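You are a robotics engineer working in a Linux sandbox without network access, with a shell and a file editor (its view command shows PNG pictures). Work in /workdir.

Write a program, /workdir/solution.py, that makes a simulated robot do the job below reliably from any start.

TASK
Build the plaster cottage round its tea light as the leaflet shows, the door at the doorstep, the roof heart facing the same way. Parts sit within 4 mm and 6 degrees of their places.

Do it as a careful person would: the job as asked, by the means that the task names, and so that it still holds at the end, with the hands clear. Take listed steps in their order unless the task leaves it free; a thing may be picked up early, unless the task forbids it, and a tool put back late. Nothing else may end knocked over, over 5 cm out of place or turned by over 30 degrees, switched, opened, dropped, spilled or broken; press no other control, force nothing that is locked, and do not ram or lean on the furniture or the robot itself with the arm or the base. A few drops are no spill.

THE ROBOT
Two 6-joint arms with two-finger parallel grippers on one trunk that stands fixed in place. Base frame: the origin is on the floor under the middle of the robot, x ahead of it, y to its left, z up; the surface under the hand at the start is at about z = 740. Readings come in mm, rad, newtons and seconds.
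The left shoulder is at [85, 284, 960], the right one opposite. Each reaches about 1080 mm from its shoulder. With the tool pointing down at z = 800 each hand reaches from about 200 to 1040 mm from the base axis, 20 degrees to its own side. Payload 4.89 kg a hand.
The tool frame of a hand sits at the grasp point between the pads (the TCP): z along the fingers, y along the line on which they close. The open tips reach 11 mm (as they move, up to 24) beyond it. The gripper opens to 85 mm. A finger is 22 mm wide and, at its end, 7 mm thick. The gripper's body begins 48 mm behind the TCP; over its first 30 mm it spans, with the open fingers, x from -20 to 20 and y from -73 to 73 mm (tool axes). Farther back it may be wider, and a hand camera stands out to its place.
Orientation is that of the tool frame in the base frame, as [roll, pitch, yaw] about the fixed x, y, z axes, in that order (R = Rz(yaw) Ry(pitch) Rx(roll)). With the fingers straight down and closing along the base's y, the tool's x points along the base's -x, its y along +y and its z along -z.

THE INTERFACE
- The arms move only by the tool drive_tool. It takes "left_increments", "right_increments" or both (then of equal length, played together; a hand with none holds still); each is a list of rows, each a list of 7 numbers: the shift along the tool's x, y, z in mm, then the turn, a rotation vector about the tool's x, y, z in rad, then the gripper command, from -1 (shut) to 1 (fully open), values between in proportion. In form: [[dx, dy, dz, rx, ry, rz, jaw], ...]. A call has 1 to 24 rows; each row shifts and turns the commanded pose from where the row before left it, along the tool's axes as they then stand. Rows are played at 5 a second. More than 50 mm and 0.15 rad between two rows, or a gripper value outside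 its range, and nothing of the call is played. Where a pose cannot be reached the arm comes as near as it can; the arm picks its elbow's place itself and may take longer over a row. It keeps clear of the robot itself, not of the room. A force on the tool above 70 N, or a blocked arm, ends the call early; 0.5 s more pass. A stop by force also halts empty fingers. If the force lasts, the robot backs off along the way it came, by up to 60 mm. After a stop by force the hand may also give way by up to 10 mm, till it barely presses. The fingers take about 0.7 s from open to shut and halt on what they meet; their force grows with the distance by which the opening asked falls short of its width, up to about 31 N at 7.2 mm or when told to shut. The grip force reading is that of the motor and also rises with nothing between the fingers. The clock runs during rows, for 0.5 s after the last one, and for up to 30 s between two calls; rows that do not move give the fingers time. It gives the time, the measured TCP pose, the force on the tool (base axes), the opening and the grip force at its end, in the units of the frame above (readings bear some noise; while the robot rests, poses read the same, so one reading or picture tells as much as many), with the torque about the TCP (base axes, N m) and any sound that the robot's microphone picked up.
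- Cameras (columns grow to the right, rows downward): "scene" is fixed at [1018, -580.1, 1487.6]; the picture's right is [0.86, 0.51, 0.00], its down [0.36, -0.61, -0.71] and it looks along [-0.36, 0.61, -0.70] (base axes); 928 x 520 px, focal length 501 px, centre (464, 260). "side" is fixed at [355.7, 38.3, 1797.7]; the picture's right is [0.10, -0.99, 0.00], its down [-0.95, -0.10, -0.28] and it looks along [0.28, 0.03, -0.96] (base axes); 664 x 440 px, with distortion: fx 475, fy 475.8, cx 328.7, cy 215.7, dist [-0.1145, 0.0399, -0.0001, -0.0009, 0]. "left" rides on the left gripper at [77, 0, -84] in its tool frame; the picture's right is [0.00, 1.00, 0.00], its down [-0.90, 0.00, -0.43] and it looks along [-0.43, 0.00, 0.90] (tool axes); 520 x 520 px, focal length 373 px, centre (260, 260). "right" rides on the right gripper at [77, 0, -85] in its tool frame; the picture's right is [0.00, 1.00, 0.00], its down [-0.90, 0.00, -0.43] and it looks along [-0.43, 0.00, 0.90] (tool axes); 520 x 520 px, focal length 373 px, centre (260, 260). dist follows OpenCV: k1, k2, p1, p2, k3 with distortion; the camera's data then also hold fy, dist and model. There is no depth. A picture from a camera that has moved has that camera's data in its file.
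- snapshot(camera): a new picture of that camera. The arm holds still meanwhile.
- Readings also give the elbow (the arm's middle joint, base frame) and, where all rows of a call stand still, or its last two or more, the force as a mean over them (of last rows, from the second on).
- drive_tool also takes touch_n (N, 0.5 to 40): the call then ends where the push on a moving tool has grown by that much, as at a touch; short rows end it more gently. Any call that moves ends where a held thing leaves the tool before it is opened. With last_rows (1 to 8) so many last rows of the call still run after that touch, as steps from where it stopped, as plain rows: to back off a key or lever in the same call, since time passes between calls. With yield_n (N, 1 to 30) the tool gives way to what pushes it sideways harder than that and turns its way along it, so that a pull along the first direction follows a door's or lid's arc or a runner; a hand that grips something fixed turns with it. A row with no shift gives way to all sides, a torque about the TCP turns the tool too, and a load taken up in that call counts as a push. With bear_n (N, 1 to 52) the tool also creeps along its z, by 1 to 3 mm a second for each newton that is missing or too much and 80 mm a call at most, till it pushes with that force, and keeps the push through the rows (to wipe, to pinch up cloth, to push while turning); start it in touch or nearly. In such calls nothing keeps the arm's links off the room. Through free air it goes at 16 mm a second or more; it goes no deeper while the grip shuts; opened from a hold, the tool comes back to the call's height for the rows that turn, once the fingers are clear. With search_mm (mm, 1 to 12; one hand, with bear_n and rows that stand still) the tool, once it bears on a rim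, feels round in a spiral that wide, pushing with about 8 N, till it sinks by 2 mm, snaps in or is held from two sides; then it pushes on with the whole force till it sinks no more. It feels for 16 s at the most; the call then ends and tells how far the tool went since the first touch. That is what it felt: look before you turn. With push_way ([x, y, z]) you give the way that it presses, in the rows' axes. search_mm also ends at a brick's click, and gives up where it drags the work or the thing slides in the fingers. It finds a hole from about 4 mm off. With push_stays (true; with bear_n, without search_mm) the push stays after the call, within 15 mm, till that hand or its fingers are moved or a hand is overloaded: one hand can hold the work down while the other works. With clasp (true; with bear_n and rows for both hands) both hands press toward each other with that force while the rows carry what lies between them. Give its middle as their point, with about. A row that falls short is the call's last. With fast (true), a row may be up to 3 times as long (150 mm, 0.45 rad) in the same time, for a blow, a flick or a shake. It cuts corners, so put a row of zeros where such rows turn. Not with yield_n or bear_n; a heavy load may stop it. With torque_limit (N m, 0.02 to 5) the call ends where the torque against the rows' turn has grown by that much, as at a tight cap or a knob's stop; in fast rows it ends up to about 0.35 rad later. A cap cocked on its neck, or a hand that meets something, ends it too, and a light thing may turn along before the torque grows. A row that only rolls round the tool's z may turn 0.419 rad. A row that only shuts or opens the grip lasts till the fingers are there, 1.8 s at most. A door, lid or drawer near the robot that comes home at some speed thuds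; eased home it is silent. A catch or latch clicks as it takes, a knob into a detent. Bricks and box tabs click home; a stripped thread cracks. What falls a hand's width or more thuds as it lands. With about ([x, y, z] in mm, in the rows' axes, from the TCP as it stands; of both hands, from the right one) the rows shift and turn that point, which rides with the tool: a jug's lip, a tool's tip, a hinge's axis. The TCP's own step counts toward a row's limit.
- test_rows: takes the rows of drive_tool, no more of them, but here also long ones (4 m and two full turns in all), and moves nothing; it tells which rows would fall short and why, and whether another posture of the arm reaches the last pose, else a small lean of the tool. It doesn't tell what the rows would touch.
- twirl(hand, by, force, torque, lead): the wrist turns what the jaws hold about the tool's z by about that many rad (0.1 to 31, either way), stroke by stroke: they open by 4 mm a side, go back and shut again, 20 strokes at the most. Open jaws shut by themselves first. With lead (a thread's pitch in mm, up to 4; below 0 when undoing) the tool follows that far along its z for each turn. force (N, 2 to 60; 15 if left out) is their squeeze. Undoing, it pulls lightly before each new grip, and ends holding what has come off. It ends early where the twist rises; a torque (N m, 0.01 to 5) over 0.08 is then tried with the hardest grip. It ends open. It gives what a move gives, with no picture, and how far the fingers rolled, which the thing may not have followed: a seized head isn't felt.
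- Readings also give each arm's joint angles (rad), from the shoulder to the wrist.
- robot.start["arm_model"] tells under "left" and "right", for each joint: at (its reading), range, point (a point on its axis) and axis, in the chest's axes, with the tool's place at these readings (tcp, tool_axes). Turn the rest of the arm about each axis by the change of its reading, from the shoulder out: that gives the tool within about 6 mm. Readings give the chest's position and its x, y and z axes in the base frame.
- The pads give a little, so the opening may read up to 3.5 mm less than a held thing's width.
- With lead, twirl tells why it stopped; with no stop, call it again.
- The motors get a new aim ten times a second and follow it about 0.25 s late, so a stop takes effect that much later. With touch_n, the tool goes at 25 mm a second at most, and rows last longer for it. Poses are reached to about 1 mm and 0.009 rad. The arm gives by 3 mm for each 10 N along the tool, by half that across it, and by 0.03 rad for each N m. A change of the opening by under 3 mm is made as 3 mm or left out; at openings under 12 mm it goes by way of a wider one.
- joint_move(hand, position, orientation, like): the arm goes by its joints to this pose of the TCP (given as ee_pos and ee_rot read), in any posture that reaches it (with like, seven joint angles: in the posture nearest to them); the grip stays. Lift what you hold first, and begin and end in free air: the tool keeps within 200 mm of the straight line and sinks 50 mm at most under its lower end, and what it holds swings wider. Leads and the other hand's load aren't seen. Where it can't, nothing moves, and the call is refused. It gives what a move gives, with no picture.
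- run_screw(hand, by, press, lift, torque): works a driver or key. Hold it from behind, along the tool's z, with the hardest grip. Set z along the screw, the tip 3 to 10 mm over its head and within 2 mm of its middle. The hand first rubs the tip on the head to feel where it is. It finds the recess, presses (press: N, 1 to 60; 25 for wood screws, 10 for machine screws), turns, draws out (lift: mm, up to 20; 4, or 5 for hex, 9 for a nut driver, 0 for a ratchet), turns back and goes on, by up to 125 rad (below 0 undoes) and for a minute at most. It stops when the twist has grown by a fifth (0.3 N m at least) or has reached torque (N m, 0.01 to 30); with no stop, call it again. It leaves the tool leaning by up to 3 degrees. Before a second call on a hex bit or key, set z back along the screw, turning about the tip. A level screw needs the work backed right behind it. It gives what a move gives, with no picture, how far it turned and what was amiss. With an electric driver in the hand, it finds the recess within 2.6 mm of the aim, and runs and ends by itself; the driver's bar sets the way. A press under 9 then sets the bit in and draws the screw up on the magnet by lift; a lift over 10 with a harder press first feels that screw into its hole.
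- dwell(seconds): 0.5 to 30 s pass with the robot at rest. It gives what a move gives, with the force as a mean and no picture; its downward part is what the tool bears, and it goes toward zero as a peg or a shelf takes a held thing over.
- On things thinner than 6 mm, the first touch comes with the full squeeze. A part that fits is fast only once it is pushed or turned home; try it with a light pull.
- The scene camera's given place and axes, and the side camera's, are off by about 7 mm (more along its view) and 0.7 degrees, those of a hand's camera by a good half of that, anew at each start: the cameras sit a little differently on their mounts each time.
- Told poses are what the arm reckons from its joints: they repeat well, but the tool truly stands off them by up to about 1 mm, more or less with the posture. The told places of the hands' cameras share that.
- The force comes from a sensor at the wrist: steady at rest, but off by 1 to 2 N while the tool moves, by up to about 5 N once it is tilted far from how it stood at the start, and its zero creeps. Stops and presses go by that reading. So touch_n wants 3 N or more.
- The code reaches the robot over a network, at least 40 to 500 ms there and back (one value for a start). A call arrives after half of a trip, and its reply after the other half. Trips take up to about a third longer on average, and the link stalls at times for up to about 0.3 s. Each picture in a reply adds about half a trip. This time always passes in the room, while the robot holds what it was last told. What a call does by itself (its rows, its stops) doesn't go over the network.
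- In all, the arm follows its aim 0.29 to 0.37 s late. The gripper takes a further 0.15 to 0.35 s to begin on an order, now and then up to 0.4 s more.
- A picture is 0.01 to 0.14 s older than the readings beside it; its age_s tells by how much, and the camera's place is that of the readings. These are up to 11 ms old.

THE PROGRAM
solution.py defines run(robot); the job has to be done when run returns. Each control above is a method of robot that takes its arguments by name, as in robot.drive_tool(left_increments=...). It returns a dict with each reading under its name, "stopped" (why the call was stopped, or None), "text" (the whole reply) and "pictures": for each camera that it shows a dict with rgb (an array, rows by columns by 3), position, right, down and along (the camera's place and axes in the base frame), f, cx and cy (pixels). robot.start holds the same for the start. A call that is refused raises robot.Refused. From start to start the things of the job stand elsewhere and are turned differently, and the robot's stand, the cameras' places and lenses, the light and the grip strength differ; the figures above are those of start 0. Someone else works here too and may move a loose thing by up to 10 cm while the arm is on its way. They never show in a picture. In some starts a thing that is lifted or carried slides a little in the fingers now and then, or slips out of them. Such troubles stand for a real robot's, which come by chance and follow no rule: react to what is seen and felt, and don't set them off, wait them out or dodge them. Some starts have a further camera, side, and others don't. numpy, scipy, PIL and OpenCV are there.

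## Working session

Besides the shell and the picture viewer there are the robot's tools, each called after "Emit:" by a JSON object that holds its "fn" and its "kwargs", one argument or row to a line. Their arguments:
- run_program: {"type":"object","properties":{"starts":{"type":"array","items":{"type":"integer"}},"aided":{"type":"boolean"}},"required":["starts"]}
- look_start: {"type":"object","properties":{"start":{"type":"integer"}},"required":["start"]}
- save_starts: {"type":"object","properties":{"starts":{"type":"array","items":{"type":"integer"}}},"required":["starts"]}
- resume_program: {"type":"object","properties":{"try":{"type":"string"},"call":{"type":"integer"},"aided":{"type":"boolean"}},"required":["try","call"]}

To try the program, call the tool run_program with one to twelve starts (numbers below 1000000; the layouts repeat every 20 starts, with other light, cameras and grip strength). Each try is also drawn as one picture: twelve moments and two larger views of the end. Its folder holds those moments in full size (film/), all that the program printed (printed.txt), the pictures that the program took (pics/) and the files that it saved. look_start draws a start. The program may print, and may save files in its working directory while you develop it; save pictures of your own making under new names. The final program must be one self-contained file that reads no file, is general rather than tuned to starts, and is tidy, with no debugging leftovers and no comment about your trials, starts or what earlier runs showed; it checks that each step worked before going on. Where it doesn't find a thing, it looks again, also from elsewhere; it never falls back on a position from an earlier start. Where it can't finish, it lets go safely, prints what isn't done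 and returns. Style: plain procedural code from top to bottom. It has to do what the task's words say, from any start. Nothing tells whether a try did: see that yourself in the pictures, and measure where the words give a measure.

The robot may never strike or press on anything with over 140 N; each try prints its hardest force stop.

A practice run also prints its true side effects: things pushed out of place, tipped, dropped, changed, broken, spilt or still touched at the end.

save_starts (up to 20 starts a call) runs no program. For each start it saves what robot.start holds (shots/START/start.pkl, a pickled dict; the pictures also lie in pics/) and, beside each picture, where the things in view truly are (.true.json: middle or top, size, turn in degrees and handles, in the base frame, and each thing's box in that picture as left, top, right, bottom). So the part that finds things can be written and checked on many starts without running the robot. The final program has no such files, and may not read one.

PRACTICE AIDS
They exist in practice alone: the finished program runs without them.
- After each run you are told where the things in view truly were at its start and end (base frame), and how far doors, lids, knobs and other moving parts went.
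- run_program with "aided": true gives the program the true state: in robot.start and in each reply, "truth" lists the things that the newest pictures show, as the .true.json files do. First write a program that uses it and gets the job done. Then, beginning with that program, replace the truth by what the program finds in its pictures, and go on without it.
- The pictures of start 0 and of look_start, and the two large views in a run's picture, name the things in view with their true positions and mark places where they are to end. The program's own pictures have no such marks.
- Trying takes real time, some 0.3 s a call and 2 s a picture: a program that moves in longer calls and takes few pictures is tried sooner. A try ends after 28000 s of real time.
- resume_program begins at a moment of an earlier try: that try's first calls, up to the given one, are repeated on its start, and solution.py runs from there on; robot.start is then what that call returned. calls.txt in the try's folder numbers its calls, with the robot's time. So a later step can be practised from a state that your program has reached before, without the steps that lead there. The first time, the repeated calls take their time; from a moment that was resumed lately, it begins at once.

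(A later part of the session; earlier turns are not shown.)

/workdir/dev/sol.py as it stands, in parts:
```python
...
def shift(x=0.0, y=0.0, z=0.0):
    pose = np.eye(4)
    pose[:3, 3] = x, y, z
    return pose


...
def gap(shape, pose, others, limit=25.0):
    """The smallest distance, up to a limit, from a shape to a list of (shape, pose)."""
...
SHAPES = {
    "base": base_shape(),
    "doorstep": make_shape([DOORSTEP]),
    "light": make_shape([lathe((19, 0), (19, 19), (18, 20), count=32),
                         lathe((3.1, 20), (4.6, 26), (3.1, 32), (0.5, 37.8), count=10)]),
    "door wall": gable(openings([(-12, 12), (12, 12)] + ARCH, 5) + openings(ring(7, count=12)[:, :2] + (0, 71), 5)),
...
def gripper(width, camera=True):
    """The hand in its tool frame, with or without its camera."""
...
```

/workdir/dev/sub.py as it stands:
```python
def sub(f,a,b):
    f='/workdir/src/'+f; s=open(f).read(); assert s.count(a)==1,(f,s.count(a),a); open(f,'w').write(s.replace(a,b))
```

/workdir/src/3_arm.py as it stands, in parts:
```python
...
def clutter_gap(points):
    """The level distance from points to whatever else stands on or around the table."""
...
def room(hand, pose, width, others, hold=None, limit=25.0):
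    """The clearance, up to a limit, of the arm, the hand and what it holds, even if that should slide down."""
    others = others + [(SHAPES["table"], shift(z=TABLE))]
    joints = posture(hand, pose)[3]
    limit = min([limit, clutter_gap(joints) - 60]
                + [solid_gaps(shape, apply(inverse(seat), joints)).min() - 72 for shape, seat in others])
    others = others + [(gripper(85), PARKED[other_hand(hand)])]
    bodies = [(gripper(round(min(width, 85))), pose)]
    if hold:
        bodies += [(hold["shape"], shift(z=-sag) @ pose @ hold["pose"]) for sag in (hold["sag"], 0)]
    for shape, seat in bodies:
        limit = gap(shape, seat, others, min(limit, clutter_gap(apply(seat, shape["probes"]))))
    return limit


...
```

```bash
cd /workdir; cat src/4_find.py src/5_survey.py
```

```text
# ---------------------------------------------------------------- finding things

def bare_table(view):
    """One where the view shows the table's teal top, else zero."""
    logs = np.log(cv2.GaussianBlur(view["image"], (0, 0), 0.8) + 6)
    tint, brightness = logs[..., 1:] - logs[..., :1], logs.mean(2)
    teal = (tint.min(2) > 0.2) & (brightness > 3.9)
    if teal.sum() < 500:
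        return np.zeros(teal.shape, np.float32)
    typical = np.median(tint[teal], axis=0)
    along, across = (tint @ way / (typical @ typical) for way in (typical, typical[::-1] * (1, -1)))
    bare = (along > 0.55) & (along < 1.3) & (np.abs(across) < 0.14) & (brightness > np.median(brightness[teal]) - 1)
    bare = cv2.morphologyEx(bare.astype(np.float32), cv2.MORPH_OPEN, np.ones((5, 5)))
    return cv2.morphologyEx(bare, cv2.MORPH_CLOSE, np.ones((5, 5)))


def cast(view, picture, corner, cell, size, heights):
    """What a picture shows along the view's line of sight to each cell of a grid (layer, x, y)."""
    camera, grid = camera_pose(view), np.zeros((len(heights), *size, *picture.shape[2:]), np.float32)
    lens = np.c_[np.eye(3)[:, :2] * view["f"], np.r_[view["centre"], 1]] @ inverse(camera)[:3]
    for layer in np.nonzero(heights < camera[2, 3] - 30)[0]:
        cells = np.c_[(0, cell, 0, 0), (cell, 0, 0, 0), (*corner, heights[layer], 1)]
        grid[layer] = cv2.warpPerspective(picture, lens @ cells, size[::-1],
                                          flags=cv2.WARP_INVERSE_MAP | cv2.INTER_LINEAR)
    return grid


def carve(views):
    """A grid over the table: one where something may be, falling to zero where views see the table through it."""
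    return np.exp(-sum(cast(view, bare_table(view), GRID_CORNER, CELL, GRID_SIZE, TABLE + LAYERS)
                       for view in views) ** 2)


SLOTS = [shift(x, y, 8) for x in (-66, 66) for y in (-35, 35)]
TURNS = {"base": 360, "leaflet": 360, "slab": 360, "light": 1, "chimney": 1}


def footprint(kind, pose):
    """The outline on the table of a thing's lower part, or of all of it if it does not stand upright."""
    corners = SHAPES[kind]["corners"]
    low = apply(pose, corners[(corners[:, 2] < 13.5) | (pose[2, 2] < 0.9)])[:, :2]
    return low[ConvexHull(low).vertices]


def stamp(outline, size):
    """A polygon, given in cells, as a grid of zeros and ones."""
    grid = np.zeros(size, np.uint8)
    return cv2.fillConvexPoly(grid, np.rint(outline[:, ::-1] * 16).astype(np.int32), 1, cv2.LINE_8, 4)


def covered(things, margin):
    """The cells that lie within a margin of these things' footprints."""
    cells = np.zeros(GRID_SIZE, np.uint8)
    for thing in things:
        cells |= stamp((footprint(thing["kind"], thing["pose"]) - GRID_CORNER) / CELL, GRID_SIZE)
    return cv2.distanceTransform(1 - cells, cv2.DIST_L2, 5) <= margin / CELL


def footprint_matches(kind, floor, count):
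    """Poses at which a thing's footprint matches the map of the table best."""
    reach = np.linalg.norm(footprint(kind, np.eye(4)), axis=1).max()
    half = int(reach / CELL) + 5
    yaws = np.arange(0, TURNS.get(kind, 180), np.clip(300 // reach, 3, 10))
    scores = []
    for yaw in yaws:
        inside = stamp(footprint(kind, turn("z", yaw)) / CELL + half, (2 * half + 1,) * 2)
        around = cv2.dilate(inside, cv2.getStructuringElement(cv2.MORPH_ELLIPSE, (7, 7))) - inside
        scores.append(cv2.filter2D(floor, -1, inside / inside.sum() - around / around.sum(),
                                   borderType=cv2.BORDER_REPLICATE))
    scores, poses = np.array(scores), []
    best = scores.max(0)
    for _ in range(count):
        i, j = np.unravel_index(best.argmax(), best.shape)
        if best[i, j] < 0.3:
            break
        here = scores[:, i, j] - best[i, j]
        while here.max() > -0.25:
            yaw = yaws[here.argmax()]
            poses.append(shift(*GRID_CORNER + CELL * np.array([i, j]), TABLE) @ turn("z", yaw))
            here[np.abs((yaws - yaw + 180) % 360 - 180) < 20] = -1
        cv2.circle(best, (int(j), int(i)), half // 2 + 2, 0, -1)
    return poses


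def clues(view, kind):
    """Three maps of a view: nearness to edges that no known thing explains, background, and all but the hand."""
    grey, things = cv2.GaussianBlur(view["image"].mean(2), (0, 0), 1.0), solids()
    edges = cv2.Canny(*(np.int16(16 * cv2.Sobel(grey, -1, k, 1 - k)) for k in (1, 0)), 200, 400, L2gradient=True)
    for shape, pose in things:
        index, _ = visible_edges(shape, pose, view, [other for other in things if other[1] is not pose])
        for end in (-1, 0, 1):
            points = shape["points"][index] + end * shape["spacing"] / 3 * shape["tangents"][index]
            for pixel in np.rint(project(view, apply(inverse(camera_pose(view)) @ pose, points))).astype(int):
                cv2.circle(edges, pixel.tolist(), 3, 0, -1)
    clear = np.ones(grey.shape, np.float32)
    for corners in gripper(round(view["width"]), False)["solids"][:8]:
        pixels = project(view, apply(inverse(camera_pose(view)) @ view["tool"], corners))
        cv2.fillConvexPoly(clear, cv2.convexHull(np.clip(pixels, -2000, 2000).astype(np.int32)), 0)
    clear = cv2.erode(clear, np.ones((9, 9)))
    red, _, blue = cv2.split(cv2.GaussianBlur(view["image"], (0, 0), 1.5) + 6)
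    background = np.maximum(bare_table(view), (blue < 0.72 * red) & (kind != "light")) * clear
    edges[cv2.erode(background, np.ones((7, 7))) > 0] = 0
    near = np.exp(-0.5 * (cv2.distanceTransform(255 - edges, cv2.DIST_L2, 5) / 2.5) ** 2)
    return np.dstack([(near - cv2.GaussianBlur(near, (0, 0), 12)) * clear, background, clear])


def evidence(kind, views, corner, cell, size):
    """Grids (x, y, z) of how well the views agree on an unexplained edge, and of where no part can be."""
    heights = corner[2] + cell * np.arange(size[2])
    sums = sum(cast(view, clues(view, kind), corner[:2], cell, size[:2], heights) for view in views).transpose(3, 1, 2, 0)
    cells = corner + cell * np.indices(size).transpose(1, 2, 3, 0)
    barred = np.maximum(1 - np.exp(-sums[1] ** 2), cells[..., 2] < TABLE)
    for shape, pose in solids():
        corners = apply(pose, shape["corners"])
        near = np.all((cells > corners.min(0)) & (cells < corners.max(0)), 3)
        barred[near] += solid_gaps(shape, apply(inverse(pose), cells[near])).min(1, initial=0) < 0
    return sums[0] / (sums[2] + 2), barred


def tumbled_matches(kind, near, views, count=8):
    """Poses, in any attitude, at which a part's edges match what the views show round a point."""
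    shape, random, cell, size = SHAPES[kind], np.random.default_rng(len(views)), 2.0, (160, 160, 84)
    corner = np.r_[near[:2] - 160, TABLE - 8]
    edges, barred = evidence(kind, views, corner, cell, size)
    points = (shape["points"][random.permutation(len(shape["points"]))[:120]] - shape["middle"]) / cell

    def scores(grid, places, turns):
        total, matrices = 0, turns.as_matrix()
        for some in np.array_split(points, 1 + len(places) // 20000):
            cells = np.rint(matrices @ some.T + places[..., None]).astype(int).transpose(1, 0, 2)
            total += grid.ravel()[np.ravel_multi_index(cells, size, mode="clip")].sum(1)
        return total

    seeds = 200000
    turns = (Rotation.from_rotvec(random.normal(0, 0.5, (seeds, 3)) * random.random((seeds, 1)) ** 2)
             * Rotation.from_rotvec(random.uniform(0, 2 * np.pi, (seeds, 1)) * (0, 0, 1))
             * Rotation.create_group("O")[random.integers(24, size=seeds)])
    lowest = (points[ConvexHull(points).vertices] @ turns.as_matrix()[:, 2].T).min(0)
    places = np.c_[random.normal(80, 24, (seeds, 2)), 4 - lowest + 55 * random.random(seeds) ** 4]
    for blur, kept in ((3.0, 1500), (2.0, 500), (1.0, 200), (0.5, 100)):
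        grid = ndimage.gaussian_filter(edges - 0.3 * ndimage.minimum_filter(barred, int(3 * blur + 2)), blur)
        grid[[0, -1]] = grid[:, [0, -1]] = grid[..., [0, -1]] = -0.3
        best = scores(grid, places, turns)
        chosen = np.argsort(-best)[:kept]
        best, places, turns = best[chosen], places[chosen], turns[chosen]
        for _ in range(80):
            stride = blur * random.random((kept, 1))
            shifted = places + stride * random.normal(size=(kept, 3))
            turned = Rotation.from_rotvec(stride * random.normal(size=(kept, 3)) * 3 / shape["radius"]) * turns
            tried = scores(grid, shifted, turned)
            better = (tried > best)[:, None]
            best, places = np.maximum(best, tried), np.where(better, shifted, places)
            turns = Rotation.from_quat(np.where(better, turned.as_quat(), turns.as_quat()))
    poses = []
    for k in np.argsort(-best):
        pose = twist(np.r_[corner + cell * places[k], turns[k].as_rotvec(degrees=True)])
        if len(poses) < count and all(max(np.divide(apart(pose, other), (5, 12))) > 1 for other in poses):
            poses.append(pose)
    flips = [np.eye(4)] + [turn(axis, 180) for axis in "xy"]
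    return [pose @ flip @ shift(*-shape["middle"]) for pose in poses for flip in flips]


def adopt(guesses, wanted, views, sigma, least):
    """Fits the guesses, each a kind and a pose, and adds the best of the wanted kinds to the known things."""
    others, wanted = solids(), list(wanted)
    fits = [(kind, *fit(SHAPES[kind], pose, sigma, views, others)) for kind, pose in guesses]
    taken = []
    for kind, pose, support in sorted(fits, key=lambda f: -f[2]):
        middle = apply(pose, SHAPES[kind]["middle"])
        clash = any(solid_gaps(shape, apply(inverse(seat), [middle])).min() < 1 for shape, seat in taken)
        if (kind in wanted and support > least and not clash and gap(SHAPES[kind], pose, taken) > -2.5
                and in_sight(SHAPES[kind], pose, views, others)):
            wanted.remove(kind)
            taken.append((SHAPES[kind], pose))
            THINGS.append({"kind": kind, "pose": pose, "support": support})
    return wanted


def find_on_table(wanted, floor, views, least):
    """Looks for the wanted kinds where the table is not yet accounted for; gives those that it missed."""
    floor = np.where(covered(THINGS, 3), 0, floor).astype(np.float32)
    guesses = [(kind, pose) for kind in sorted(set(wanted))
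               for pose in footprint_matches(kind, floor, wanted.count(kind) + 2)]
    return adopt(guesses, wanted, views, (3.5, 3.5, 0, 0, 0, 4), least)


def rack_slots():
    return [known("rack")["pose"] @ slot for slot in SLOTS] if known("rack") else []


def find_in_rack(wanted, views):
    """Looks for the wanted walls in the rack's slots; gives those that it missed."""
    guesses = [(kind, slot) for kind in sorted(set(wanted)) for slot in rack_slots()]
    return adopt(guesses, wanted, views, (3, 3, 0, 0, 0, 2), 0.75)


def map_clutter(full):
    """Notes, layer by layer, how far each cell is from whatever the known things do not account for."""
    free = full[0] < 0.6
    beyond_edge = np.maximum.accumulate(free, axis=0) | ~free.any(0)
    unknown = ndimage.binary_opening(~free & beyond_edge & ~covered(THINGS, 15), np.ones((5, 5)))
    walls = (np.logical_and.accumulate(~free[::-1], axis=0)[::-1] & free.any(0)
             | np.logical_and.accumulate(~free[:, ::-1], axis=1)[:, ::-1] & free.any(1)[:, None])
    columns = np.logical_and.accumulate((full >= 0.6) & unknown & (walls | (LAYERS <= 130)[:, None, None]), axis=0)
    STATE["clutter"] = np.minimum(
        [cv2.distanceTransform(np.uint8(~layer), cv2.DIST_L2, 5) for layer in columns], 200) * CELL


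def calibrate(hand, views):
    """Works out how the camera sits on this hand from its views of the cottage base."""
    base, shape, sightings = known("base"), SHAPES["base"], []
    for view in views:
        if view["hand"] == hand and len(visible_edges(shape, base["pose"], view, solids(base))[0]) > 150:
            pose, support = fit(shape, base["pose"], (5, 5, 3, 0.6, 0.6, 1.5), [view], solids(base))
            pose, support = fit(shape, pose, (3, 3, 3, 2, 2, 2), [view], solids(base), wide=False)
            points = shape["points"][visible_edges(shape, pose, view, solids(base))[0][::8]]
            if support > 0.65:
                sightings.append((view, points, project(view, apply(inverse(camera_pose(view)) @ pose, points))))

    def misfit(values):
        seat = base["pose"] @ shift(*values[6:8]) @ turn("z", values[8])
        errors = [(project(view, apply(inverse(view["camera"] @ twist(values)) @ seat, points)) - pixels).ravel()
                  for view, points, pixels in sightings]
        return np.concatenate(errors + [values / (4, 4, 4, 0.4, 0.4, 0.4, 20, 20, 5)])

    result = least_squares(misfit, np.zeros(9), loss="soft_l1")
    note("calibrate", hand, len(sightings), result.x, np.std(result.fun))  #DEV
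    MOUNT[hand] = twist(result.x)
    base["pose"] = base["pose"] @ shift(*result.x[6:8]) @ turn("z", result.x[8])
    return len(sightings)


# ---------------------------------------------------------------- looking round

SURVEY = {"right": [(470, -330, 0, 0), (620, -250, 140, 0), (760, -320, 0, 10), (760, -60, 0, 10),
                    (740, -40, -100, 0), (500, -40, -70, 0)],
          "left": [(470, 120, 30, 0), (740, 120, -30, 10), (700, 180, 100, 0), (760, 360, -10, 10),
                   (640, 300, -140, 0), (450, 330, -10, 0)]}
GABLES = ("door wall", "heart wall")
WALLS = GABLES + ("side wall",)


def overview(variant):
    """Views of the whole table from high up; each variant looks from other places."""
    views = []
    for hand, stations in SURVEY.items():
        for x, y, yaw, pitch in stations:
            aside = np.array([np.sin(2.0 * variant), np.sin(3.7 * variant)])
            station = shift(x + 25 * aside[0], y + 40 * aside[1], TABLE + 360) @ turn("z", yaw * (1 - aside[0] ** 2 / 3))
            if travel(hand, station @ turn("y", -pitch) @ DOWN):
                views.append(take_view(hand))
    return views


def views_of(hand, point, count, distance, slant=0):
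    """Views of a point from up to count sides; a slant makes them more oblique."""
    stations = []
    for yaw in range(0, 360, 30):
        for lean in (0, 15, 30):
            pose = shift(*point) @ turn("y", -lean) @ turn("z", yaw) @ DOWN @ turn("y", -slant) @ shift(z=-distance)
            if strain(hand, pose) < 2 and room(hand, pose, JAW[hand], solids()) > 15:
                stations.append((posture(hand, pose)[2], yaw, pose))
                break
    stations.sort(key=lambda station: station[0])
    chosen = np.unique(np.linspace(0, len(stations) - 1, min(count, len(stations))).round().astype(int))
    return [take_view(hand) for k in chosen if travel(hand, stations[k][2])]


def close_views(point):
    """Oblique views of a point from all round, by the nearer hand."""
    return views_of("left" if point[1] > 0 else "right", point, 5, 160, 15)


def calibrate_cameras(views):
    """Finds the base roughly, then each camera's mount from far and near views of it."""
    full = carve(views)
    THINGS.clear()
    find_on_table(["leaflet"] * 2, full[0], views, 0.3)
    if find_on_table(["base"], full[0], views, 0.3):
        return False
    map_clutter(full)
    for hand in HANDS:
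        calibrate(hand, views)
        if calibrate(hand, views + views_of(hand, apply(known("base")["pose"], (0, 0, 20)), 4, 140)) < 3:
            return False
    return True


def cottage():
    """The base and all that is built on it."""
    return [known("base")] + [thing for thing in THINGS if thing.get("step")]


def done(step):
    return any(thing.get("step") is step for thing in THINGS)


def measure_cottage(views, others=(), start=None):
    """Finds the cottage near where it was, or near another start; tells whether it was seen there."""
    pieces = cottage()
    seats = [inverse(pieces[0]["pose"]) @ thing["pose"] for thing in pieces]
    start = pieces[0]["pose"] if start is None else start
    whole = joined([(SHAPES[thing["kind"]], seat) for thing, seat in zip(pieces, seats)])
    pose, support = fit(whole, shift(z=TABLE - start[2, 3]) @ start, (2, 2, 0.5, 0, 0, 1), views,
                        solids(*pieces) + list(others))
    note("cottage", support, untwist(inverse(start) @ pose), pose[2, 3])  #DEV
    if support > 0.5:
        for thing, seat in zip(pieces, seats):
            thing["pose"] = twist(untwist(pose @ seat))
    return support > 0.5


def cottage_views():
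    return close_views(apply(known("base")["pose"], (0, 0, 20 + 5 * len(cottage()))))


def find_doorstep(views):
    """Turns the cottage round if its doorstep is at the other end; tells whether the doorstep was seen."""
    base = known("base")
    here, there = (fit(SHAPES["doorstep"], base["pose"] @ turn("z", yaw), (0.5, 0.5, 0, 0, 0, 0.3), views,
                       solids(base), wide=False)[1] for yaw in (0, 180))
    note("doorstep", here, there)  #DEV
    if there > here:
        about = base["pose"] @ turn("z", 180) @ inverse(base["pose"])
        for thing in cottage():
            thing["pose"] = about @ thing["pose"]
    return abs(here - there) > 0.15


def in_place(pose, step):
    """Whether a part at this pose sits in a step's seat."""
    middle = shift(*SHAPES[step["kind"]]["middle"])
    distance, angle = min((apart(seat_of(step) @ middle, pose @ same @ middle)
                           for same in likenesses(step["kind"])), key=lambda offset: offset[1])
    return distance < 2.5 and angle < 3.5


def doubtful(views):
    """The built-in parts that the views show away from their seats or not at all, each with its support there."""
    doubts = []
    for thing in cottage()[1:]:
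        shape, others = SHAPES[thing["kind"]], solids(thing)
        if in_sight(shape, thing["pose"], views, others):
            _, seated = fit(shape, thing["pose"], (0.7, 0.7, 0.3, 0.5, 0.5, 0.7), views, others, wide=False)
            pose, loose = fit(shape, thing["pose"], (2, 2, 2, 3, 3, 3), views, others)
            note("built", thing["kind"], seated, loose, untwist(inverse(thing["pose"]) @ pose))  #DEV
            if seated < 0.4 and loose < 0.6 or loose > seated + 0.08 and not in_place(pose, thing["step"]):
                note("!! doubt", thing["kind"], seated, loose)  #DEV
                doubts.append((thing, seated))
    return doubts


def find_astray(kind, near, views, least):
    """Looks for a part in any attitude round a point, in the views and then from close by; gives it, or None."""
    shape, sigma = SHAPES[kind], (2, 2, 2, 3, 3, 3)
    grooves = rack_slots() + [seat_of(step) for step in STEPS if step["kind"] == kind] if kind in WALLS else []
    leaning = [groove @ turn("x", lean) for groove in grooves for lean in (-12, 12)]
    fits = [fit(shape, pose, sigma, views, solids()) for pose in leaning + tumbled_matches(kind, near, views)]
    pose, support = max(fits, key=lambda f: f[1])
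    note("astray", kind, near, support, apply(pose, shape["middle"]), pose[:3, 2])  #DEV
    near = apply(pose, shape["middle"]) if support > 0.6 else np.r_[near[:2], TABLE + 30]
    views = views + close_views(near)
    fits += [fit(shape, pose, sigma, views, solids()) for pose in tumbled_matches(kind, near, views)]
    if adopt([(kind, pose) for pose, support in fits if support > 0.45], [kind], views, sigma, least):
        note("!! not found", kind, max(f[1] for f in fits))  #DEV
        return None
    THINGS[-1]["tumbled"] = True
    note("found", kind, THINGS[-1]["support"], middle_of(THINGS[-1]), THINGS[-1]["pose"][:3, 2])  #DEV
    return THINGS[-1]


def review_cottage(views):
    """Takes back the steps whose parts have left their seats, and counts in parts that lie in a seat."""
    for thing, support in doubtful(views):
        forget(thing)
        if not find_astray(thing["kind"], middle_of(thing), views, max(0.6, support + 0.08)) and support > 0.35:
            THINGS.append(thing)
    for step, thing in itertools.product(STEPS, THINGS):
        if not done(step) and "step" not in thing and thing["kind"] == step["kind"] and in_place(thing["pose"], step):
            thing.update(step=step, pose=seat_of(step))


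def take_stock(views):
    """Finds everything anew; tells whether the cottage was seen."""
    full, wanted = carve(views), [step["kind"] for step in STEPS if not done(step)]
    elsewhere = footprint_matches("base", full[0], 3)
    if not any(measure_cottage(views, start=start) for start in [None] + elsewhere):
        return False
    STATE["last seen"] += [(thing["kind"], middle_of(thing)) for thing in THINGS if "step" not in thing]
    THINGS[:] = cottage()
    find_on_table(["leaflet"] * 2, full[0], views, 0.4)
    find_on_table(["rack"], full[0], views, 0.35)
    missing = find_in_rack([kind for kind in wanted if kind in WALLS], views)
    missing = find_on_table(missing + [kind for kind in wanted if kind not in WALLS], full[0], views, 0.75)
    find_on_table(["mould"] * 2, full[0], views, 0.55)
    map_clutter(full)
    note("stock", [(t["kind"], *np.round(t["pose"][:2, 3]).tolist(), round(float(t["support"]), 2)) for t in THINGS if not t.get("step")]); note("missing", missing)  #DEV
    near_views = cottage_views()
    if not (measure_cottage(views + near_views) and find_doorstep(near_views)):
        return False
    for kind in missing:
        for near in likely_places(kind, full[0]):
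            if find_astray(kind, near, views + near_views, 0.62):
                break
    review_cottage(views + near_views)
    map_clutter(full)
    return True


def likely_places(kind, floor):
    """Where to look for a missing part: where it was last seen, and where the table is not accounted for."""
    places = [place for seen, place in STATE["last seen"][::-1] if seen == kind
              and all(np.linalg.norm(middle_of(thing) - place) > 15 for thing in THINGS if thing["kind"] == kind)]
    floor = np.where(covered(THINGS, 3), 0, floor).astype(np.float32)
    return places[:1] + [pose[:3, 3] for pose in footprint_matches("light", floor, 2)]
```

```bash
cd /workdir; cat src/6_plan.py
```

```text
# ---------------------------------------------------------------- planning a grip

SLAB_SEAT = shift(48.1, 0, FLOOR + 63.4) @ turn("y", 35) @ shift(-24.4, 0, -5)
# Each step: the part, its seat on the base, the walls that it has to fit, and the heights
# above the seat at which it enters something.
STEPS = [
    {"name": "tea light", "kind": "light", "seat": shift(z=FLOOR), "fits": (), "entries": (8,)},
    {"name": "door wall", "kind": "door wall", "seat": shift(0, -45.1, FLOOR), "fits": (), "entries": (8,)},
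    {"name": "heart wall", "kind": "heart wall", "seat": shift(0, 45.1, FLOOR), "fits": (), "entries": (8,)},
    *({"name": f"{name} side wall", "kind": "side wall", "seat": turn("z", yaw) @ shift(40, 0, FLOOR) @ turn("z", 90),
       "fits": GABLES, "entries": (73, 8)} for name, yaw in (("first", 0), ("second", 180))),
    *({"name": f"{name} roof slab", "kind": "slab", "seat": turn("z", yaw) @ SLAB_SEAT,
       "fits": GABLES, "entries": (9,)} for name, yaw in (("first", 0), ("second", 180))),
    {"name": "ridge beam", "kind": "beam", "seat": shift(z=FLOOR + RIDGE), "fits": GABLES, "entries": (25.4,)},
    {"name": "roof heart", "kind": "heart", "seat": shift(0, -45.1, FLOOR + RIDGE + 13),
     "fits": GABLES[:1], "entries": (12.4,)},
    {"name": "chimney", "kind": "chimney", "seat": shift(0, 45.1, FLOOR + RIDGE + 13),
     "fits": GABLES[1:], "entries": (12.4,)},
]
# Each grip: its middle, the turn of its closing line from the part's y, its width, how far
# the fingertips may pass the middle, and how much it is disliked.
GRIPS = {
    "light": [((0, 0, 15), 0, 38, 5.5, 0)],
    "door wall": [((x, 0, 75), 0, 10, 14, abs(x) / 40) for x in (0, -10, 10)],
    "heart wall": [((x, 0, 75), 0, 10, 14, abs(x) / 40) for x in (0, -10, 10)],
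    "side wall": [((0, 0, 54), 0, 10, 12, 0)],
    "slab": [((5, 0, 19), 0, 22, 6, 0)],
    "beam": [((0, 0, 8), 90, 28, 6, 0)],
    "heart": [((0, 0, 35), 0, 12, 10, 0), ((0, 0, 40), 90, 35.8, 10, 3)],
    "chimney": [((0, 0, 29), 0, 21.8, 10, 0)],
}
# Further grips that only serve to stand a fallen part up, and the turn that lays each part on its side.
FACE_GRIPS = [((x, 0, z), 0, 10, 8, 3) for x in (-28, 28) for z in (11, 50)]
DOWEL_GRIPS = [((0, 0, z), yaw, 4, 2, abs(yaw - 90) / 45) for z in (102, 112) for yaw in (0, 45, 90, 135)]
RESCUE_GRIPS = {"door wall": DOWEL_GRIPS + FACE_GRIPS, "heart wall": DOWEL_GRIPS + FACE_GRIPS,
                "side wall": [((0, 0, z), 90, 78, 2, 1 + abs(z - 32) / 10) for z in (32, 16, 48)] + FACE_GRIPS,
                "slab": [((0, 0, 2.5), 0, 77, 2, 2), ((0, 0, 8), 90, 47.7, 4, 2)],
                "light": [((0, 0, 10), 0, 38, 5, 0)], "chimney": [((0, 0, 22), 0, 21.8, 5, 0)],
                "heart": [((0, 0, 38), 90, 35.8, 2, 2)]}
SIDEWAYS = {"slab": ("y", 70), "heart": ("x", 97), "light": ("y", 90), "chimney": ("y", 90)}
LOOK = 70  # how far the hand stands back to look at a part


def seat_of(step):
    """Where a step's part belongs, given how the walls that it has to fit have come to stand."""
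    base = known("base")["pose"]
    offsets = [(inverse(base) @ thing["pose"] - thing["step"]["seat"])[:2, 3]
               for thing in THINGS if "step" in thing and thing["kind"] in step["fits"]]
    x, y = np.mean(offsets, axis=0) if offsets else (0, 0)
    return base @ shift(0 if step["kind"] == "side wall" else x, y) @ step["seat"]


def likenesses(kind):
    """The turns that leave a part looking the same."""
    turns = [turn("z", yaw) for yaw in range(0, 360, max(15, TURNS.get(kind, 180)))]
    return turns + [same @ shift(z=13) @ DOWN for same in turns if kind == "beam"]


def attitudes(kind):
    """The ways to leave a part on the table, the best first: upright, then on either side."""
    axis, angle = SIDEWAYS.get(kind, ("x", 90))
    return [[np.eye(4)], [turn(axis, angle), turn(axis, -angle)]]


def resting_places(thing, turns):
    """Poses, in these attitudes and all headings, on the freest spots in the middle of the table."""
    others, shape = [other for other in THINGS if other is not thing], SHAPES[thing["kind"]]
    free = cv2.distanceTransform(np.uint8(~covered(others, 0)), cv2.DIST_L2, 5) * CELL
    cells = GRID_CORNER + CELL * np.indices(GRID_SIZE).transpose(1, 2, 0)
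    merit = (np.minimum(np.minimum(free, STATE["clutter"][0]), 85)
             - np.linalg.norm((cells - (600, 0)) * (0.2, 0.1), axis=2) - 100 * (cells[..., 0] < 450))
    poses = []
    for _ in range(3):
        spot = cells[np.unravel_index(merit.argmax(), GRID_SIZE)]
        merit[np.linalg.norm(cells - spot, axis=2) < 90] = -np.inf
        for attitude, yaw in itertools.product(turns, range(0, 360, 30)):
            pose = turn("z", yaw) @ attitude @ shift(*-shape["middle"])
            pose = shift(*spot, TABLE - apply(pose, shape["corners"])[:, 2].min()) @ pose
            if gap(shape, pose, solids(thing)) > 18 and clutter_gap(apply(pose, shape["corners"])) > 12:
                poses.append(pose)
    return poses


def raised(tool, height):
    """A tool pose drawn back, as steeply as the fingers' planes allow."""
    return shift(*height * unit((0, 0, 1) - tool[2, 1] * tool[:3, 1])) @ tool


def effort(hand, pose):
    """How awkward a tool pose is for an arm; infinite where it cannot work at and above it."""
    lean = np.degrees(np.arccos(np.clip(-pose[2, 2], -1, 1)))
    if lean > 58:
        return np.inf
    across = max(0, -pose[1, 3] if hand == "left" else pose[1, 3])
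    return (max(strain(hand, pose), strain(hand, raised(pose, LOOK))) + (lean / 25) ** 2 + across / 200
            + abs(posture(hand, pose)[2]) / 300)


def ranked(hand, poses, grasp):
    """The poses of a part at which a hand can work with this grip, with their efforts, the easiest first."""
    choices = [(effort(hand, pose @ grasp), pose) for pose in poses]
    return sorted((choice for choice in choices if choice[0] < np.inf), key=lambda choice: choice[0])


def best_end(hand, choices, grasp, width, spread, thing):
    """The cost and the part's pose of the easiest of the choices at which the fingers have room to spread."""
    best, others = (np.inf, None), solids(thing)
    for cost, pose in choices:
        if cost >= best[0]:
            break
        tool, itself = pose @ grasp, [(SHAPES[thing["kind"]], pose)]
        if room(hand, tool, width, others, limit=2) > 1.1 < room(hand, tool, width + spread, others + itself, limit=2):
            space = min(room(hand, raised(tool, 9), width + spread, others, limit=8),
                        room(hand, raised(tool, 30), width + spread, others + itself, limit=2) + 6.5,
                        room(hand, raised(tool, LOOK), 85, others, limit=12) - 4)
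            if space > 0 and cost + (8 - space) / 2 < best[0]:
                best = (cost + (8 - space) / 2, pose)
    return best


def weakness(kind, grasp, width):
    """A cost for small contact with the pads, and for hiding the part from the hand's camera."""
    shape = SHAPES[kind]
    pad = np.array([(x, width / 2 - 1.6, fingertip(width) - z) for x in range(-10, 11) for z in np.arange(0.5, 30)])
    area = min(np.sum(solid_gaps(shape, apply(grasp, pad * (1, side, 1))).min(1) < 0) for side in (-1, 1))
    hidden = apply(inverse(grasp), shape["middle"])[0] < -25 or kind in GABLES and hides(
        shape, apply(grasp, (70, 0, -84)), np.array([(-45.2, 0, 15), (45.2, 0, 15)]), 0).all()
    return 60 / area + 5 * hidden if area > 26 else np.inf


def plan_grip(thing, goals, grips):
    """The easiest hand and grip to take a part to one of the goals, or None."""
    kind, options, best = thing["kind"], [], {"cost": np.inf}
    sources = [thing["pose"] @ same for same in likenesses(kind)]
    for hand, grip, lean, flip in itertools.product(HANDS, grips, range(-180, 180, 9), (0, 180)):
        middle, yaw, width, depth, dislike = grip
        grasp = (shift(*middle) @ turn("z", yaw) @ turn("y", lean) @ DOWN @ turn("z", flip)
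                 @ shift(z=depth - fingertip(width)))
        starts = ranked(hand, sources, grasp)
        ends = starts and ranked(hand, goals, grasp)
        if ends:
            options.append((dislike + starts[0][0] + ends[0][0], dislike, hand, grasp, width, starts, ends))
    for least, dislike, hand, deepest, width, starts, ends in sorted(options, key=lambda option: option[0]):
        for back in np.arange(0, 9.5, 0.75):
            grasp = deepest @ shift(z=-back)
            drawback = back / 4 + weakness(kind, grasp, width) if least < best["cost"] else np.inf
            if least + drawback >= best["cost"]:
                break
            taking, source = best_end(hand, starts[:4], grasp, width, OPENING, thing)
            if taking < np.inf:
                leaving, target = best_end(hand, ends[:8], grasp, width, RELEASE, thing)
                if dislike + drawback + taking + leaving < best["cost"]:
                    best = {"cost": dislike + drawback + taking + leaving, "thing": thing, "hand": hand,
                            "pose": grasp, "width": width, "source": source, "target": target}
    return best if best["cost"] < np.inf else None


def plan_placing(step, things):
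    """The easiest grip that takes one of these parts, if it stands fairly upright, to a step's seat; or None."""
    goals = [seat_of(step) @ same for same in likenesses(step["kind"])]
    plans = [plan_grip(thing, goals, GRIPS[step["kind"]]) for thing in things
             if any((thing["pose"] @ same)[2, 2] > 0.8 for same in likenesses(step["kind"]))]
    return min(filter(None, plans), key=lambda plan: plan["cost"], default=None)


def neighbours(things):
    """The other loose parts that stand close to these, the closest first."""
    shapes = [(SHAPES[thing["kind"]], thing["pose"]) for thing in things]
    gaps = [(gap(SHAPES[other["kind"]], other["pose"], shapes, 50), other) for other in THINGS
            if other["kind"] in GRIPS and "step" not in other and not any(other is thing for thing in things)]
    return [other for distance, other in sorted(gaps, key=lambda pair: pair[0]) if distance < 50]


def plan_rescue(thing):
    """A grip that stands a part up on a free spot, or else lays it where such a grip can follow; or None."""
    grips, pose = GRIPS[thing["kind"]] + RESCUE_GRIPS.get(thing["kind"], []), thing["pose"]
    standing, lying = (resting_places(thing, turns) for turns in attitudes(thing["kind"]))
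    direct = plan_grip(thing, standing, grips)
    for _ in range(0 if direct else 12):
        plan = plan_grip(thing, lying, grips)
        if not plan:
            break
        thing["pose"] = plan["target"]
        sequel = plan_grip(thing, standing, grips)
        thing["pose"] = pose
        if sequel:
            return plan
        lying = [spot for spot in lying if np.abs(spot[:3, 2:] - plan["target"][:3, 2:]).max() > 0.6]
    return direct
```

```bash
cd /workdir; cat src/7_handle.py; cat dev/mk.sh dev/build.sh
```

```text
# ---------------------------------------------------------------- picking and placing

NUDGES = [(0, 0), (0, 0), (0, 0.9), (0, -0.9), (0.9, 0), (-0.9, 0), (1, 1), (-1, -1), (1, -1), (-1, 1),
          (0, 1.8), (0, -1.8), (1.8, 0), (-1.8, 0)]
AS_GRIPPED, AFTER_SLIDE = (0.4, 0.4, 0, 0.15, 0, 0.25), (1.5, 0.3, 2.5, 0.15, 3, 0.25)
PITCHES = (0, -7, 7, -15, 15, -25, 25, -36, 36, -48, 48, -60, 60, -75, 75, -90, 90)
PADS = shift(z=15)
SETBACKS = 5  # new beginnings that one step is granted


def holds(hand):
    """Whether the fingers are still held apart by the part."""
    return hand in HELD and 1.1 < reading(hand, "gripper_width") - JAW[hand] < SQUEEZE + 2.5


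def held_pose(hand):
    return tool_pose(hand) @ HELD[hand]["pose"]


def steer(hand, goal, points, tolerance):
    """Brings points that ride with the tool above their places; the arm's aim comes in steps, so it retries."""
    centre = shift(*np.mean(points, axis=0))
    for tries in range(8):
        errors = apply(goal, points) - apply(tool_pose(hand), points)
        note("steer", np.abs(errors[:, :2]).max())  #DEV
        if np.abs(errors / (1, 1, 3)).max() < tolerance + 0.04 * tries:
            break
        if tries % 2:
            aim = shift(*errors.mean(0)) @ tool_pose(hand)
        else:
            aim = goal @ centre @ twist(0.3 * np.sin(tries * np.array([0, 0, 0, 1, 2.2, 0]))) @ inverse(centre)
        if not move(hand, aim, 5, touch_n=6):
            return False
    return True


def lift(hand, height):
    return move(hand, raised(tool_pose(hand), height), 8)


def held_room(hand, pose, limit):
    return room(hand, pose, JAW[hand], solids(), HELD[hand], limit)


def lift_clear(hand):
    """Lifts the held part till it is clear of what stands round it; tells whether it is still held."""
    heights = (height for height in range(0, 220, 10) if held_room(hand, raised(tool_pose(hand), height), 16) > 15)
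    lift(hand, next(heights, 150))
    return holds(hand)


def tip_up(hand):
    """Stands a leaning or lying wall up over its foot, as far as there is room, so that it lifts off freely."""
    wall, shape = held_pose(hand), HELD[hand]["shape"]
    foot = apply(wall, shape["corners"][shape["corners"][:, 2] < 1])
    pivot, axis = shift(*foot[foot[:, 2].argmin()]), unit(np.cross(wall[:3, 2], (0, 0, 1)))
    tilt, way = np.degrees(np.arccos(wall[2, 2])), []
    for angle in np.linspace(0, tilt, 6 + int(tilt / 2)):
        about = pivot @ twist(np.r_[0, 0, 0, angle * axis]) @ inverse(pivot)
        pose = about @ tool_pose(hand)
        if (strain(hand, pose) == np.inf or room(hand, pose, JAW[hand], solids(), limit=1) < 0
                or gap(shape, about @ wall, solids(), 1) < -2.5):
            break
        way.append(pose)
    drive(hand, way, touch_n=6)


def fit_in_hand(hand, pose, sigma, views, wide=True):
    """Fits the held part, in the tool's frame, to views that may have been taken at different places."""
    views = [{**view, "camera": LENS[hand], "tool": np.eye(4)} for view in views]
    return fit(HELD[hand]["shape"], pose, sigma, views, (), PADS, wide)


def slide(before, after):
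    """How a part has moved between the pads, from one pose in the hand to another."""
    return untwist(inverse(PADS) @ after @ inverse(before) @ PADS)


def likeliest_slide(hand, views, drops, pitches):
    """The merit, support and pose of the slide that explains the views best; sinking is the likeliest kind."""
    before, down, results = HELD[hand]["pose"], unit(-views[-1]["tool"][2, :3] * (1, 0, 1)), []
    for drop, pitch in itertools.product(drops, pitches):
        start = PADS @ turn("y", pitch) @ inverse(PADS) @ shift(*drop * down) @ before
        pose, support = fit_in_hand(hand, start, AFTER_SLIDE, views)
        change = slide(before, pose)
        sunk = change[:3] @ down
        cost = 0.02 * max(0, -sunk - 0.5) + 0.008 * np.linalg.norm(change[:3] - sunk * down) + 0.002 * abs(change[4])
        results.append((support - cost, support, pose))
    return max(results, key=lambda result: result[0])


def measure_held(hand, view):
    """Finds how the part sits in the fingers; tells whether it was seen there.

    Depth and pitch stay as they were until two views, against different backgrounds, show that it has slid.
    """
    hold, views = HELD[hand], [view]
    _, support = fit_in_hand(hand, hold["pose"], AS_GRIPPED, views, False)
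    if support < 0.78 or likeliest_slide(hand, views, [0], [0])[0] > support + 0.04:
        asides = [shift(z=15) @ tool_pose(hand) @ shift(x) for x in (10, -10, 0)]
        lift(hand, 15)
        move(hand, max(asides, key=lambda pose: held_room(hand, pose, 6)), 5, touch_n=5)
        views.append(take_view(hand))
        _, support = fit_in_hand(hand, hold["pose"], AS_GRIPPED, views, False)
        merit, sliding, pose = likeliest_slide(hand, views, range(0, 36, 5), PITCHES)
        note("second look", support, merit, sliding, slide(hold["pose"], pose))  #DEV
        if merit > support + 0.055 and sliding > 0.72:
            hold.update(pose=pose, views=[], slid=True)
            support = sliding
    note("held", support, "SLID" * hold["slid"], slide(inverse(hold["grasp"]["pose"]), hold["pose"]), reading(hand, "gripper_width"))  #DEV
    if support < 0.6:
        return False
    hold["views"] += views
    sigma = AFTER_SLIDE if hold["slid"] else AS_GRIPPED
    hold["pose"], _ = fit_in_hand(hand, hold["pose"], sigma, hold["views"][-3:], False)
    return True


def let_go(hand):
    """Opens the fingers a little, draws the hand up and opens it fully."""
    hold = HELD.pop(hand)
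    hold["thing"]["pose"] = tool_pose(hand) @ hold["pose"]
    set_jaw(hand, hold["grasp"]["width"] + RELEASE)
    lift(hand, LOOK)
    set_jaw(hand, 85)


def pick(grasp):
    """Looks at a part, grips it and lifts it; tells whether it is in the hand."""
    hand, thing = grasp["hand"], grasp["thing"]
    shape, thing["pose"] = SHAPES[thing["kind"]], grasp["source"]
    if not travel(hand, raised(thing["pose"] @ grasp["pose"], LOOK)):
        return False
    pose, support = fit(shape, thing["pose"], (3, 3, 0, 0, 0, 3), [take_view(hand)], solids(thing))
    note("pick", thing["kind"], hand, support, untwist(inverse(thing["pose"]) @ pose), grasp["cost"])  #DEV
    if support < 0.6:
        return False
    thing["pose"], goal = pose, pose @ grasp["pose"]
    JAW[hand] = min(grasp["width"] + OPENING, 85)
    drive(hand, between(hand, tool_pose(hand), raised(goal, LOOK - 10), 12) + [raised(goal, LOOK - 10)] * 3)
    if not steer(hand, goal, [(0, 0, 15)], 0.6):
        lift(hand, LOOK)
        set_jaw(hand, 85)
        return False
    set_jaw(hand, grasp["width"] - SQUEEZE)
    centred = twist(untwist(inverse(tool_pose(hand)) @ goal) * (1, 0, 1, 0, 1, 0)) @ inverse(grasp["pose"])
    depth = fingertip(grasp["width"]) - apply(centred, shape["corners"])[:, 2].min()
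    HELD[hand] = {"thing": thing, "shape": shape, "grasp": grasp, "pose": centred, "views": [take_view(hand)],
                  "sag": 0.75 * min(depth, 40), "slid": thing.pop("tumbled", False)}
    note("gripped", reading(hand, "gripper_width"), reading(hand, "finger_force"), reading(hand, "force"), untwist(grasp["pose"] @ DOWN))  #DEV
    if holds(hand) and fit_in_hand(hand, centred, AFTER_SLIDE, HELD[hand]["views"])[1] > 0.55:
        if thing["kind"] in WALLS and -0.4 < pose[2, 2] < 0.997 < grasp["target"][2, 2]:
            tip_up(hand)
        if lift_clear(hand):
            return True
    let_go(hand)
    return False


def lower(hand, bottom, entry):
    """Lowers the held part, slowly where it enters, till it meets something; gives its height over the bottom."""
    def height():
        return held_pose(hand)[2, 3] - bottom

    def descend(level, step, touch):
        return move(hand, shift(z=level - height()) @ tool_pose(hand), step, touch_n=touch)

    if descend(entry - 3.5, 0.7, 4):
        descend(-4, 1.5, 4)
    if 2 < height() < entry - 3:
        descend(-4, 1, 7)
    return height()


def insert(hand, step):
    """Brings the held part over its seat and eases it home; tells whether it got there."""
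    hold, kind, shape = HELD[hand], step["kind"], HELD[hand]["shape"]
    foot, tolerance = shape["corners"][shape["corners"][:, 2] < 1], 0.3 if kind in WALLS else 0.45
    likeness = inverse(seat_of(step)) @ hold["grasp"]["target"]
    entries = step["entries"]
    if kind in GABLES and any(thing["kind"] == "side wall" for thing in cottage()):
        entries = (67,) + entries

    def tool_at(height, nudge=(0, 0)):
        return shift(z=height) @ seat_of(step) @ shift(*nudge) @ likeness @ inverse(hold["pose"])

    def all_is_well(part_in_sight):
        view = take_view(hand)
        if not holds(hand) or part_in_sight and not measure_held(hand, view):
            return False
        if kind in WALLS and np.any(np.abs(slide(inverse(hold["grasp"]["pose"]), hold["pose"])) > (9, 9, 9, 6, 6, 6)):
            return False
        return (measure_cottage([view], [(shape, view["tool"] @ hold["pose"])]) and strain(hand, tool_at(0)) < np.inf
                and room(hand, tool_at(0), hold["grasp"]["width"], solids()) > -0.5)

    if not (travel(hand, tool_at(entries[0] + 22 + hold["sag"])) and all_is_well(True)):
        return False
    for entry in entries:
        for nudge in NUDGES:
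            move(hand, tool_at(entry + 3.5, nudge), 3, touch_n=5)
            if not all_is_well(entry == entries[0] or kind in GABLES):
                return False
            steer(hand, tool_at(entry + 3, nudge), apply(hold["pose"], foot), tolerance)
            depth = 0 if entry == entries[-1] else entry - 8
            height = lower(hand, seat_of(step)[2, 3] + depth, entry - depth)
            note("lowered", nudge, height, reading(hand, "force"), reading(hand, "torque"), untwist(inverse(seat_of(step) @ likeness) @ held_pose(hand)))  #DEV
            if not holds(hand):
                return False
            if height < 2.4:
                break
            move(hand, shift(z=entry - depth + 4 - height) @ tool_pose(hand), 8)
        else:
            return False
    return True


def free_spot(hand, planned):
    """A pose on the table at which the hand can leave its part: a planned one, else upright if it can; or None."""
    hold = HELD[hand]
    grasp, as_it_hangs = inverse(hold["pose"]), twist(untwist(held_pose(hand)) * (0, 0, 0, 1, 1, 1))
    others = [resting_places(hold["thing"], turns) for turns in attitudes(hold["thing"]["kind"]) + [[as_it_hangs]]]
    for spots in [planned] + others:
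        for _, spot in ranked(hand, spots, grasp):
            if room(hand, spot @ grasp, hold["grasp"]["width"] + RELEASE, solids(), limit=1) > -0.5:
                return spot
    return None


def set_down(hand, planned=()):
    """Leaves the held part on a free spot; tells whether it met the table as expected."""
    hold, spot = HELD[hand], None
    for _ in range(2):
        if holds(hand) and lift_clear(hand) and not measure_held(hand, take_view(hand)):
            hold["sag"] = 90
        if holds(hand) and lift_clear(hand):
            spot = free_spot(hand, planned)
            if spot is not None and not travel(hand, shift(z=22 + hold["sag"]) @ spot @ inverse(hold["pose"])):
                spot = None
    if holds(hand):
        move(hand, shift(z=TABLE - tool_pose(hand)[2, 3]) @ tool_pose(hand), 1.2, touch_n=4)
    landed = holds(hand) and spot is not None and apart(held_pose(hand), spot)[0] < 6
    note("set down", landed, spot is not None and untwist(inverse(spot) @ held_pose(hand)), reading(hand, "force"))  #DEV
    let_go(hand)
    if landed:
        hold["thing"]["pose"] = spot
    return landed


# ---------------------------------------------------------------- the job

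def inspect(hand, thing, step):
    """Looks from three sides whether a part that was let go sits in its seat and has left the others in theirs."""
    shape, views = SHAPES[thing["kind"]], [take_view(hand)] + views_of(hand, middle_of(thing), 2, 150, 15)
    if not measure_cottage(views, [(shape, thing["pose"])]):
        return False
    seat = seat_of(step)
    pose, support = fit(shape, seat, (1.5, 1.5, 0, 0, 0, 2), views, solids(thing), seat @ shift(*shape["middle"]))
    note("inspect", step["name"], support, untwist(inverse(seat) @ pose))  #DEV
    thing.update(step=step, pose=pose if support > 0.6 and in_place(pose, step) else seat)
    return not doubtful(views)


def take_part(step):
    """Takes a part for a step; gives the grip, or None.

    If no grip leads to the seat, the part, or one that is in its way, is first set down elsewhere.
    """
    things = [thing for thing in THINGS if thing["kind"] == step["kind"] and "step" not in thing]
    for _ in range(5):
        grasp = plan_placing(step, things)
        if grasp:
            return grasp if pick(grasp) else None
        grasp = next(filter(None, map(plan_rescue, things + neighbours(things))), None)
        note("!! rescue", grasp and (grasp["hand"], grasp["cost"], untwist(grasp["pose"]), grasp["target"][:3, 2]))  #DEV
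        if not (grasp and pick(grasp) and set_down(grasp["hand"], [grasp["target"]])):
            break
    return None


def build():
    """Does the open steps in the leaflet's order; tells whether the cottage is then seen to be whole."""
    for step in STEPS:
        if done(step):
            continue
        note("=====", step["name"], STATE["reading"]["time"])  #DEV
        grasp = take_part(step)
        if not grasp:
            return False
        if not insert(grasp["hand"], step):
            note("!! insert failed", reading(grasp["hand"], "gripper_width"), tool_pose(grasp["hand"])[:3, 3])  #DEV
            set_down(grasp["hand"])
            return False
        let_go(grasp["hand"])
        if not inspect(grasp["hand"], grasp["thing"], step):
            note("!! inspect failed")  #DEV
            return False
    return not doubtful(cottage_views())


def run(robot):
    wake(robot)
    calibrated, setbacks = False, collections.Counter()
    for variant in itertools.count():
        views = overview(variant)
        calibrated = calibrated or calibrate_cameras(views)
        if calibrated and take_stock(views) and build():
            print("The cottage is built.")
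            break
        left = ", ".join(step["name"] for step in STEPS if not done(step))
        setbacks[left] += 1
        if setbacks[left] > SETBACKS:
            print("Not done:", left or "the last look at the cottage")
            break
    for hand in HANDS:
        travel(hand, PARKED[hand])
#!/bin/sh
cd /workdir; sh dev/build.sh; cat src/[0-9]*.py dev/wrap.py > solution.py; python3 -c "import ast;ast.parse(open('/workdir/solution.py').read())"
#!/bin/sh
cd /workdir; cat src/[0-9]*.py dev/note.py > ${1:-dev/sol.py}
```

```bash
cd /workdir/dev; cat > e1.py <<'EOF'
from sub import sub
sub('4_find.py', "for shape, seat in taken)\n", "for shape, seat in taken + others)\n")
sub('3_arm.py', "clutter_gap(joints) - 60]", "clutter_gap(joints) - 48]")
sub('5_survey.py', "(760, 360, -10, 10)", "(760, 335, -10, 10)")
sub('6_plan.py', '''    """A cost for small contact with the pads, and for hiding the part from the hand's camera."""
    shape = SHAPES[kind]
''', '''    """A cost for small contact with the pads and for hiding the part; infinite if a thicker place may get pinched."""
    shape = SHAPES[kind]
    if any(gap(gripper(round(width + 3)), grasp @ shift(x, 0, 2), [(shape, np.eye(4))], 1) < 0 for x in (-2, 2)):
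        return np.inf
''')
sub('6_plan.py', "for z in (102, 112) for yaw in (0, 45, 90, 135)]", "for z in (104, 109, 114) for yaw in (0, 90)]")
EOF
python3 e1.py; cat p2.py; cat p4.py; cat a3.py
```

```text
from tl import *
from p1 import setup
def desc(p):
    l=[np.degrees(np.arccos(-(T@p['pose'])[2,2])) for T in (p['source'],p['target'])]
    return f"{p['hand'][0]}{p['cost']:.1f}({l[0]:.0f},{l[1]:.0f})"
def chain(step,things):
    out=''
    for _ in range(4):
        p=plan_placing(step,things)
        if p: return out+desc(p),p['thing']
        p=next(filter(None,map(plan_rescue,things+neighbours(things))),None)
        if not p: return out+'NONE',things[0]
        out+=f"R[{p["thing"]["kind"][:6]} {desc(p)} w{p['width']} up{p['target'][2,2]:.0f}]>"; p['thing']['pose']=p['target']
    return out+'LOOP',things[0]
if __name__=='__main__':
  for s in map(int,sys.argv[1:]):
    setup(s); out=[]; t=time.time()
    for step in STEPS:
        o,th=chain(step,[th for th in THINGS if th['kind']==step['kind'] and 'step' not in th])
        out.append(o); th['pose']=seat_of(step); th['step']=step
    print(s,round(time.time()-t),' '.join(out),flush=True)
from p3 import *
r=np.random.default_rng(0)
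k=int(sys.argv[1]); step=STEPS[k]; kind=step['kind']
setup(3); THINGS[:]=[t for t in THINGS if t['kind'] in ('base',kind,'leaflet')]; th=known(kind)
for n,T in stable(kind):
    if n[2]<-0.99: continue
    res=[]
    for yaw in range(0,360,60):
        p=turn('z',yaw)@T@shift(*-SHAPES[kind]['middle']); th['pose']=shift(600,-150,TABLE-apply(p,SHAPES[kind]['corners'])[:,2].min())@p
        o=chain(step,[th])[0]; res.append(o if len(sys.argv)>2 else ('NONE' if 'NONE' in o else 'LOOP' if 'LOOP' in o else str(o.count('R['))))
    print(kind,n.round(2),' | '.join(res),flush=True)
from p2 import *
import glob,sol
from g4 import load
run='028_start63'; setup(3); V=load(run); n=66
THINGS[:]=[dict(kind=kk,pose=p) for kk,p,st in V[n]['things']]
STATE['clutter']=pickle.load(open(glob.glob(f'/workdir/runs/{run}/state.pkl')[0],'rb'))[1].astype(np.float32)
aside=np.array([np.sin(2.0),np.sin(3.7)]); 
for variant in range(5):
  aside=np.array([np.sin(2.0*variant),np.sin(3.7*variant)])
  for hand in HANDS:
    for x,y,yaw,pitch in SURVEY[hand]:
        T=shift(x+25*aside[0],y+40*aside[1],TABLE+360)@turn('z',yaw*(1-aside[0]**2/3))@turn('y',-pitch)@DOWN
        J=posture(hand,T)[3]; r=room(hand,T,85,solids())
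        if r<22 or strain(hand,T)>2: print(variant,hand,T[:3,3],strain(hand,T),r,[int(clutter_gap(j[None])) for j in J],J[5])
```

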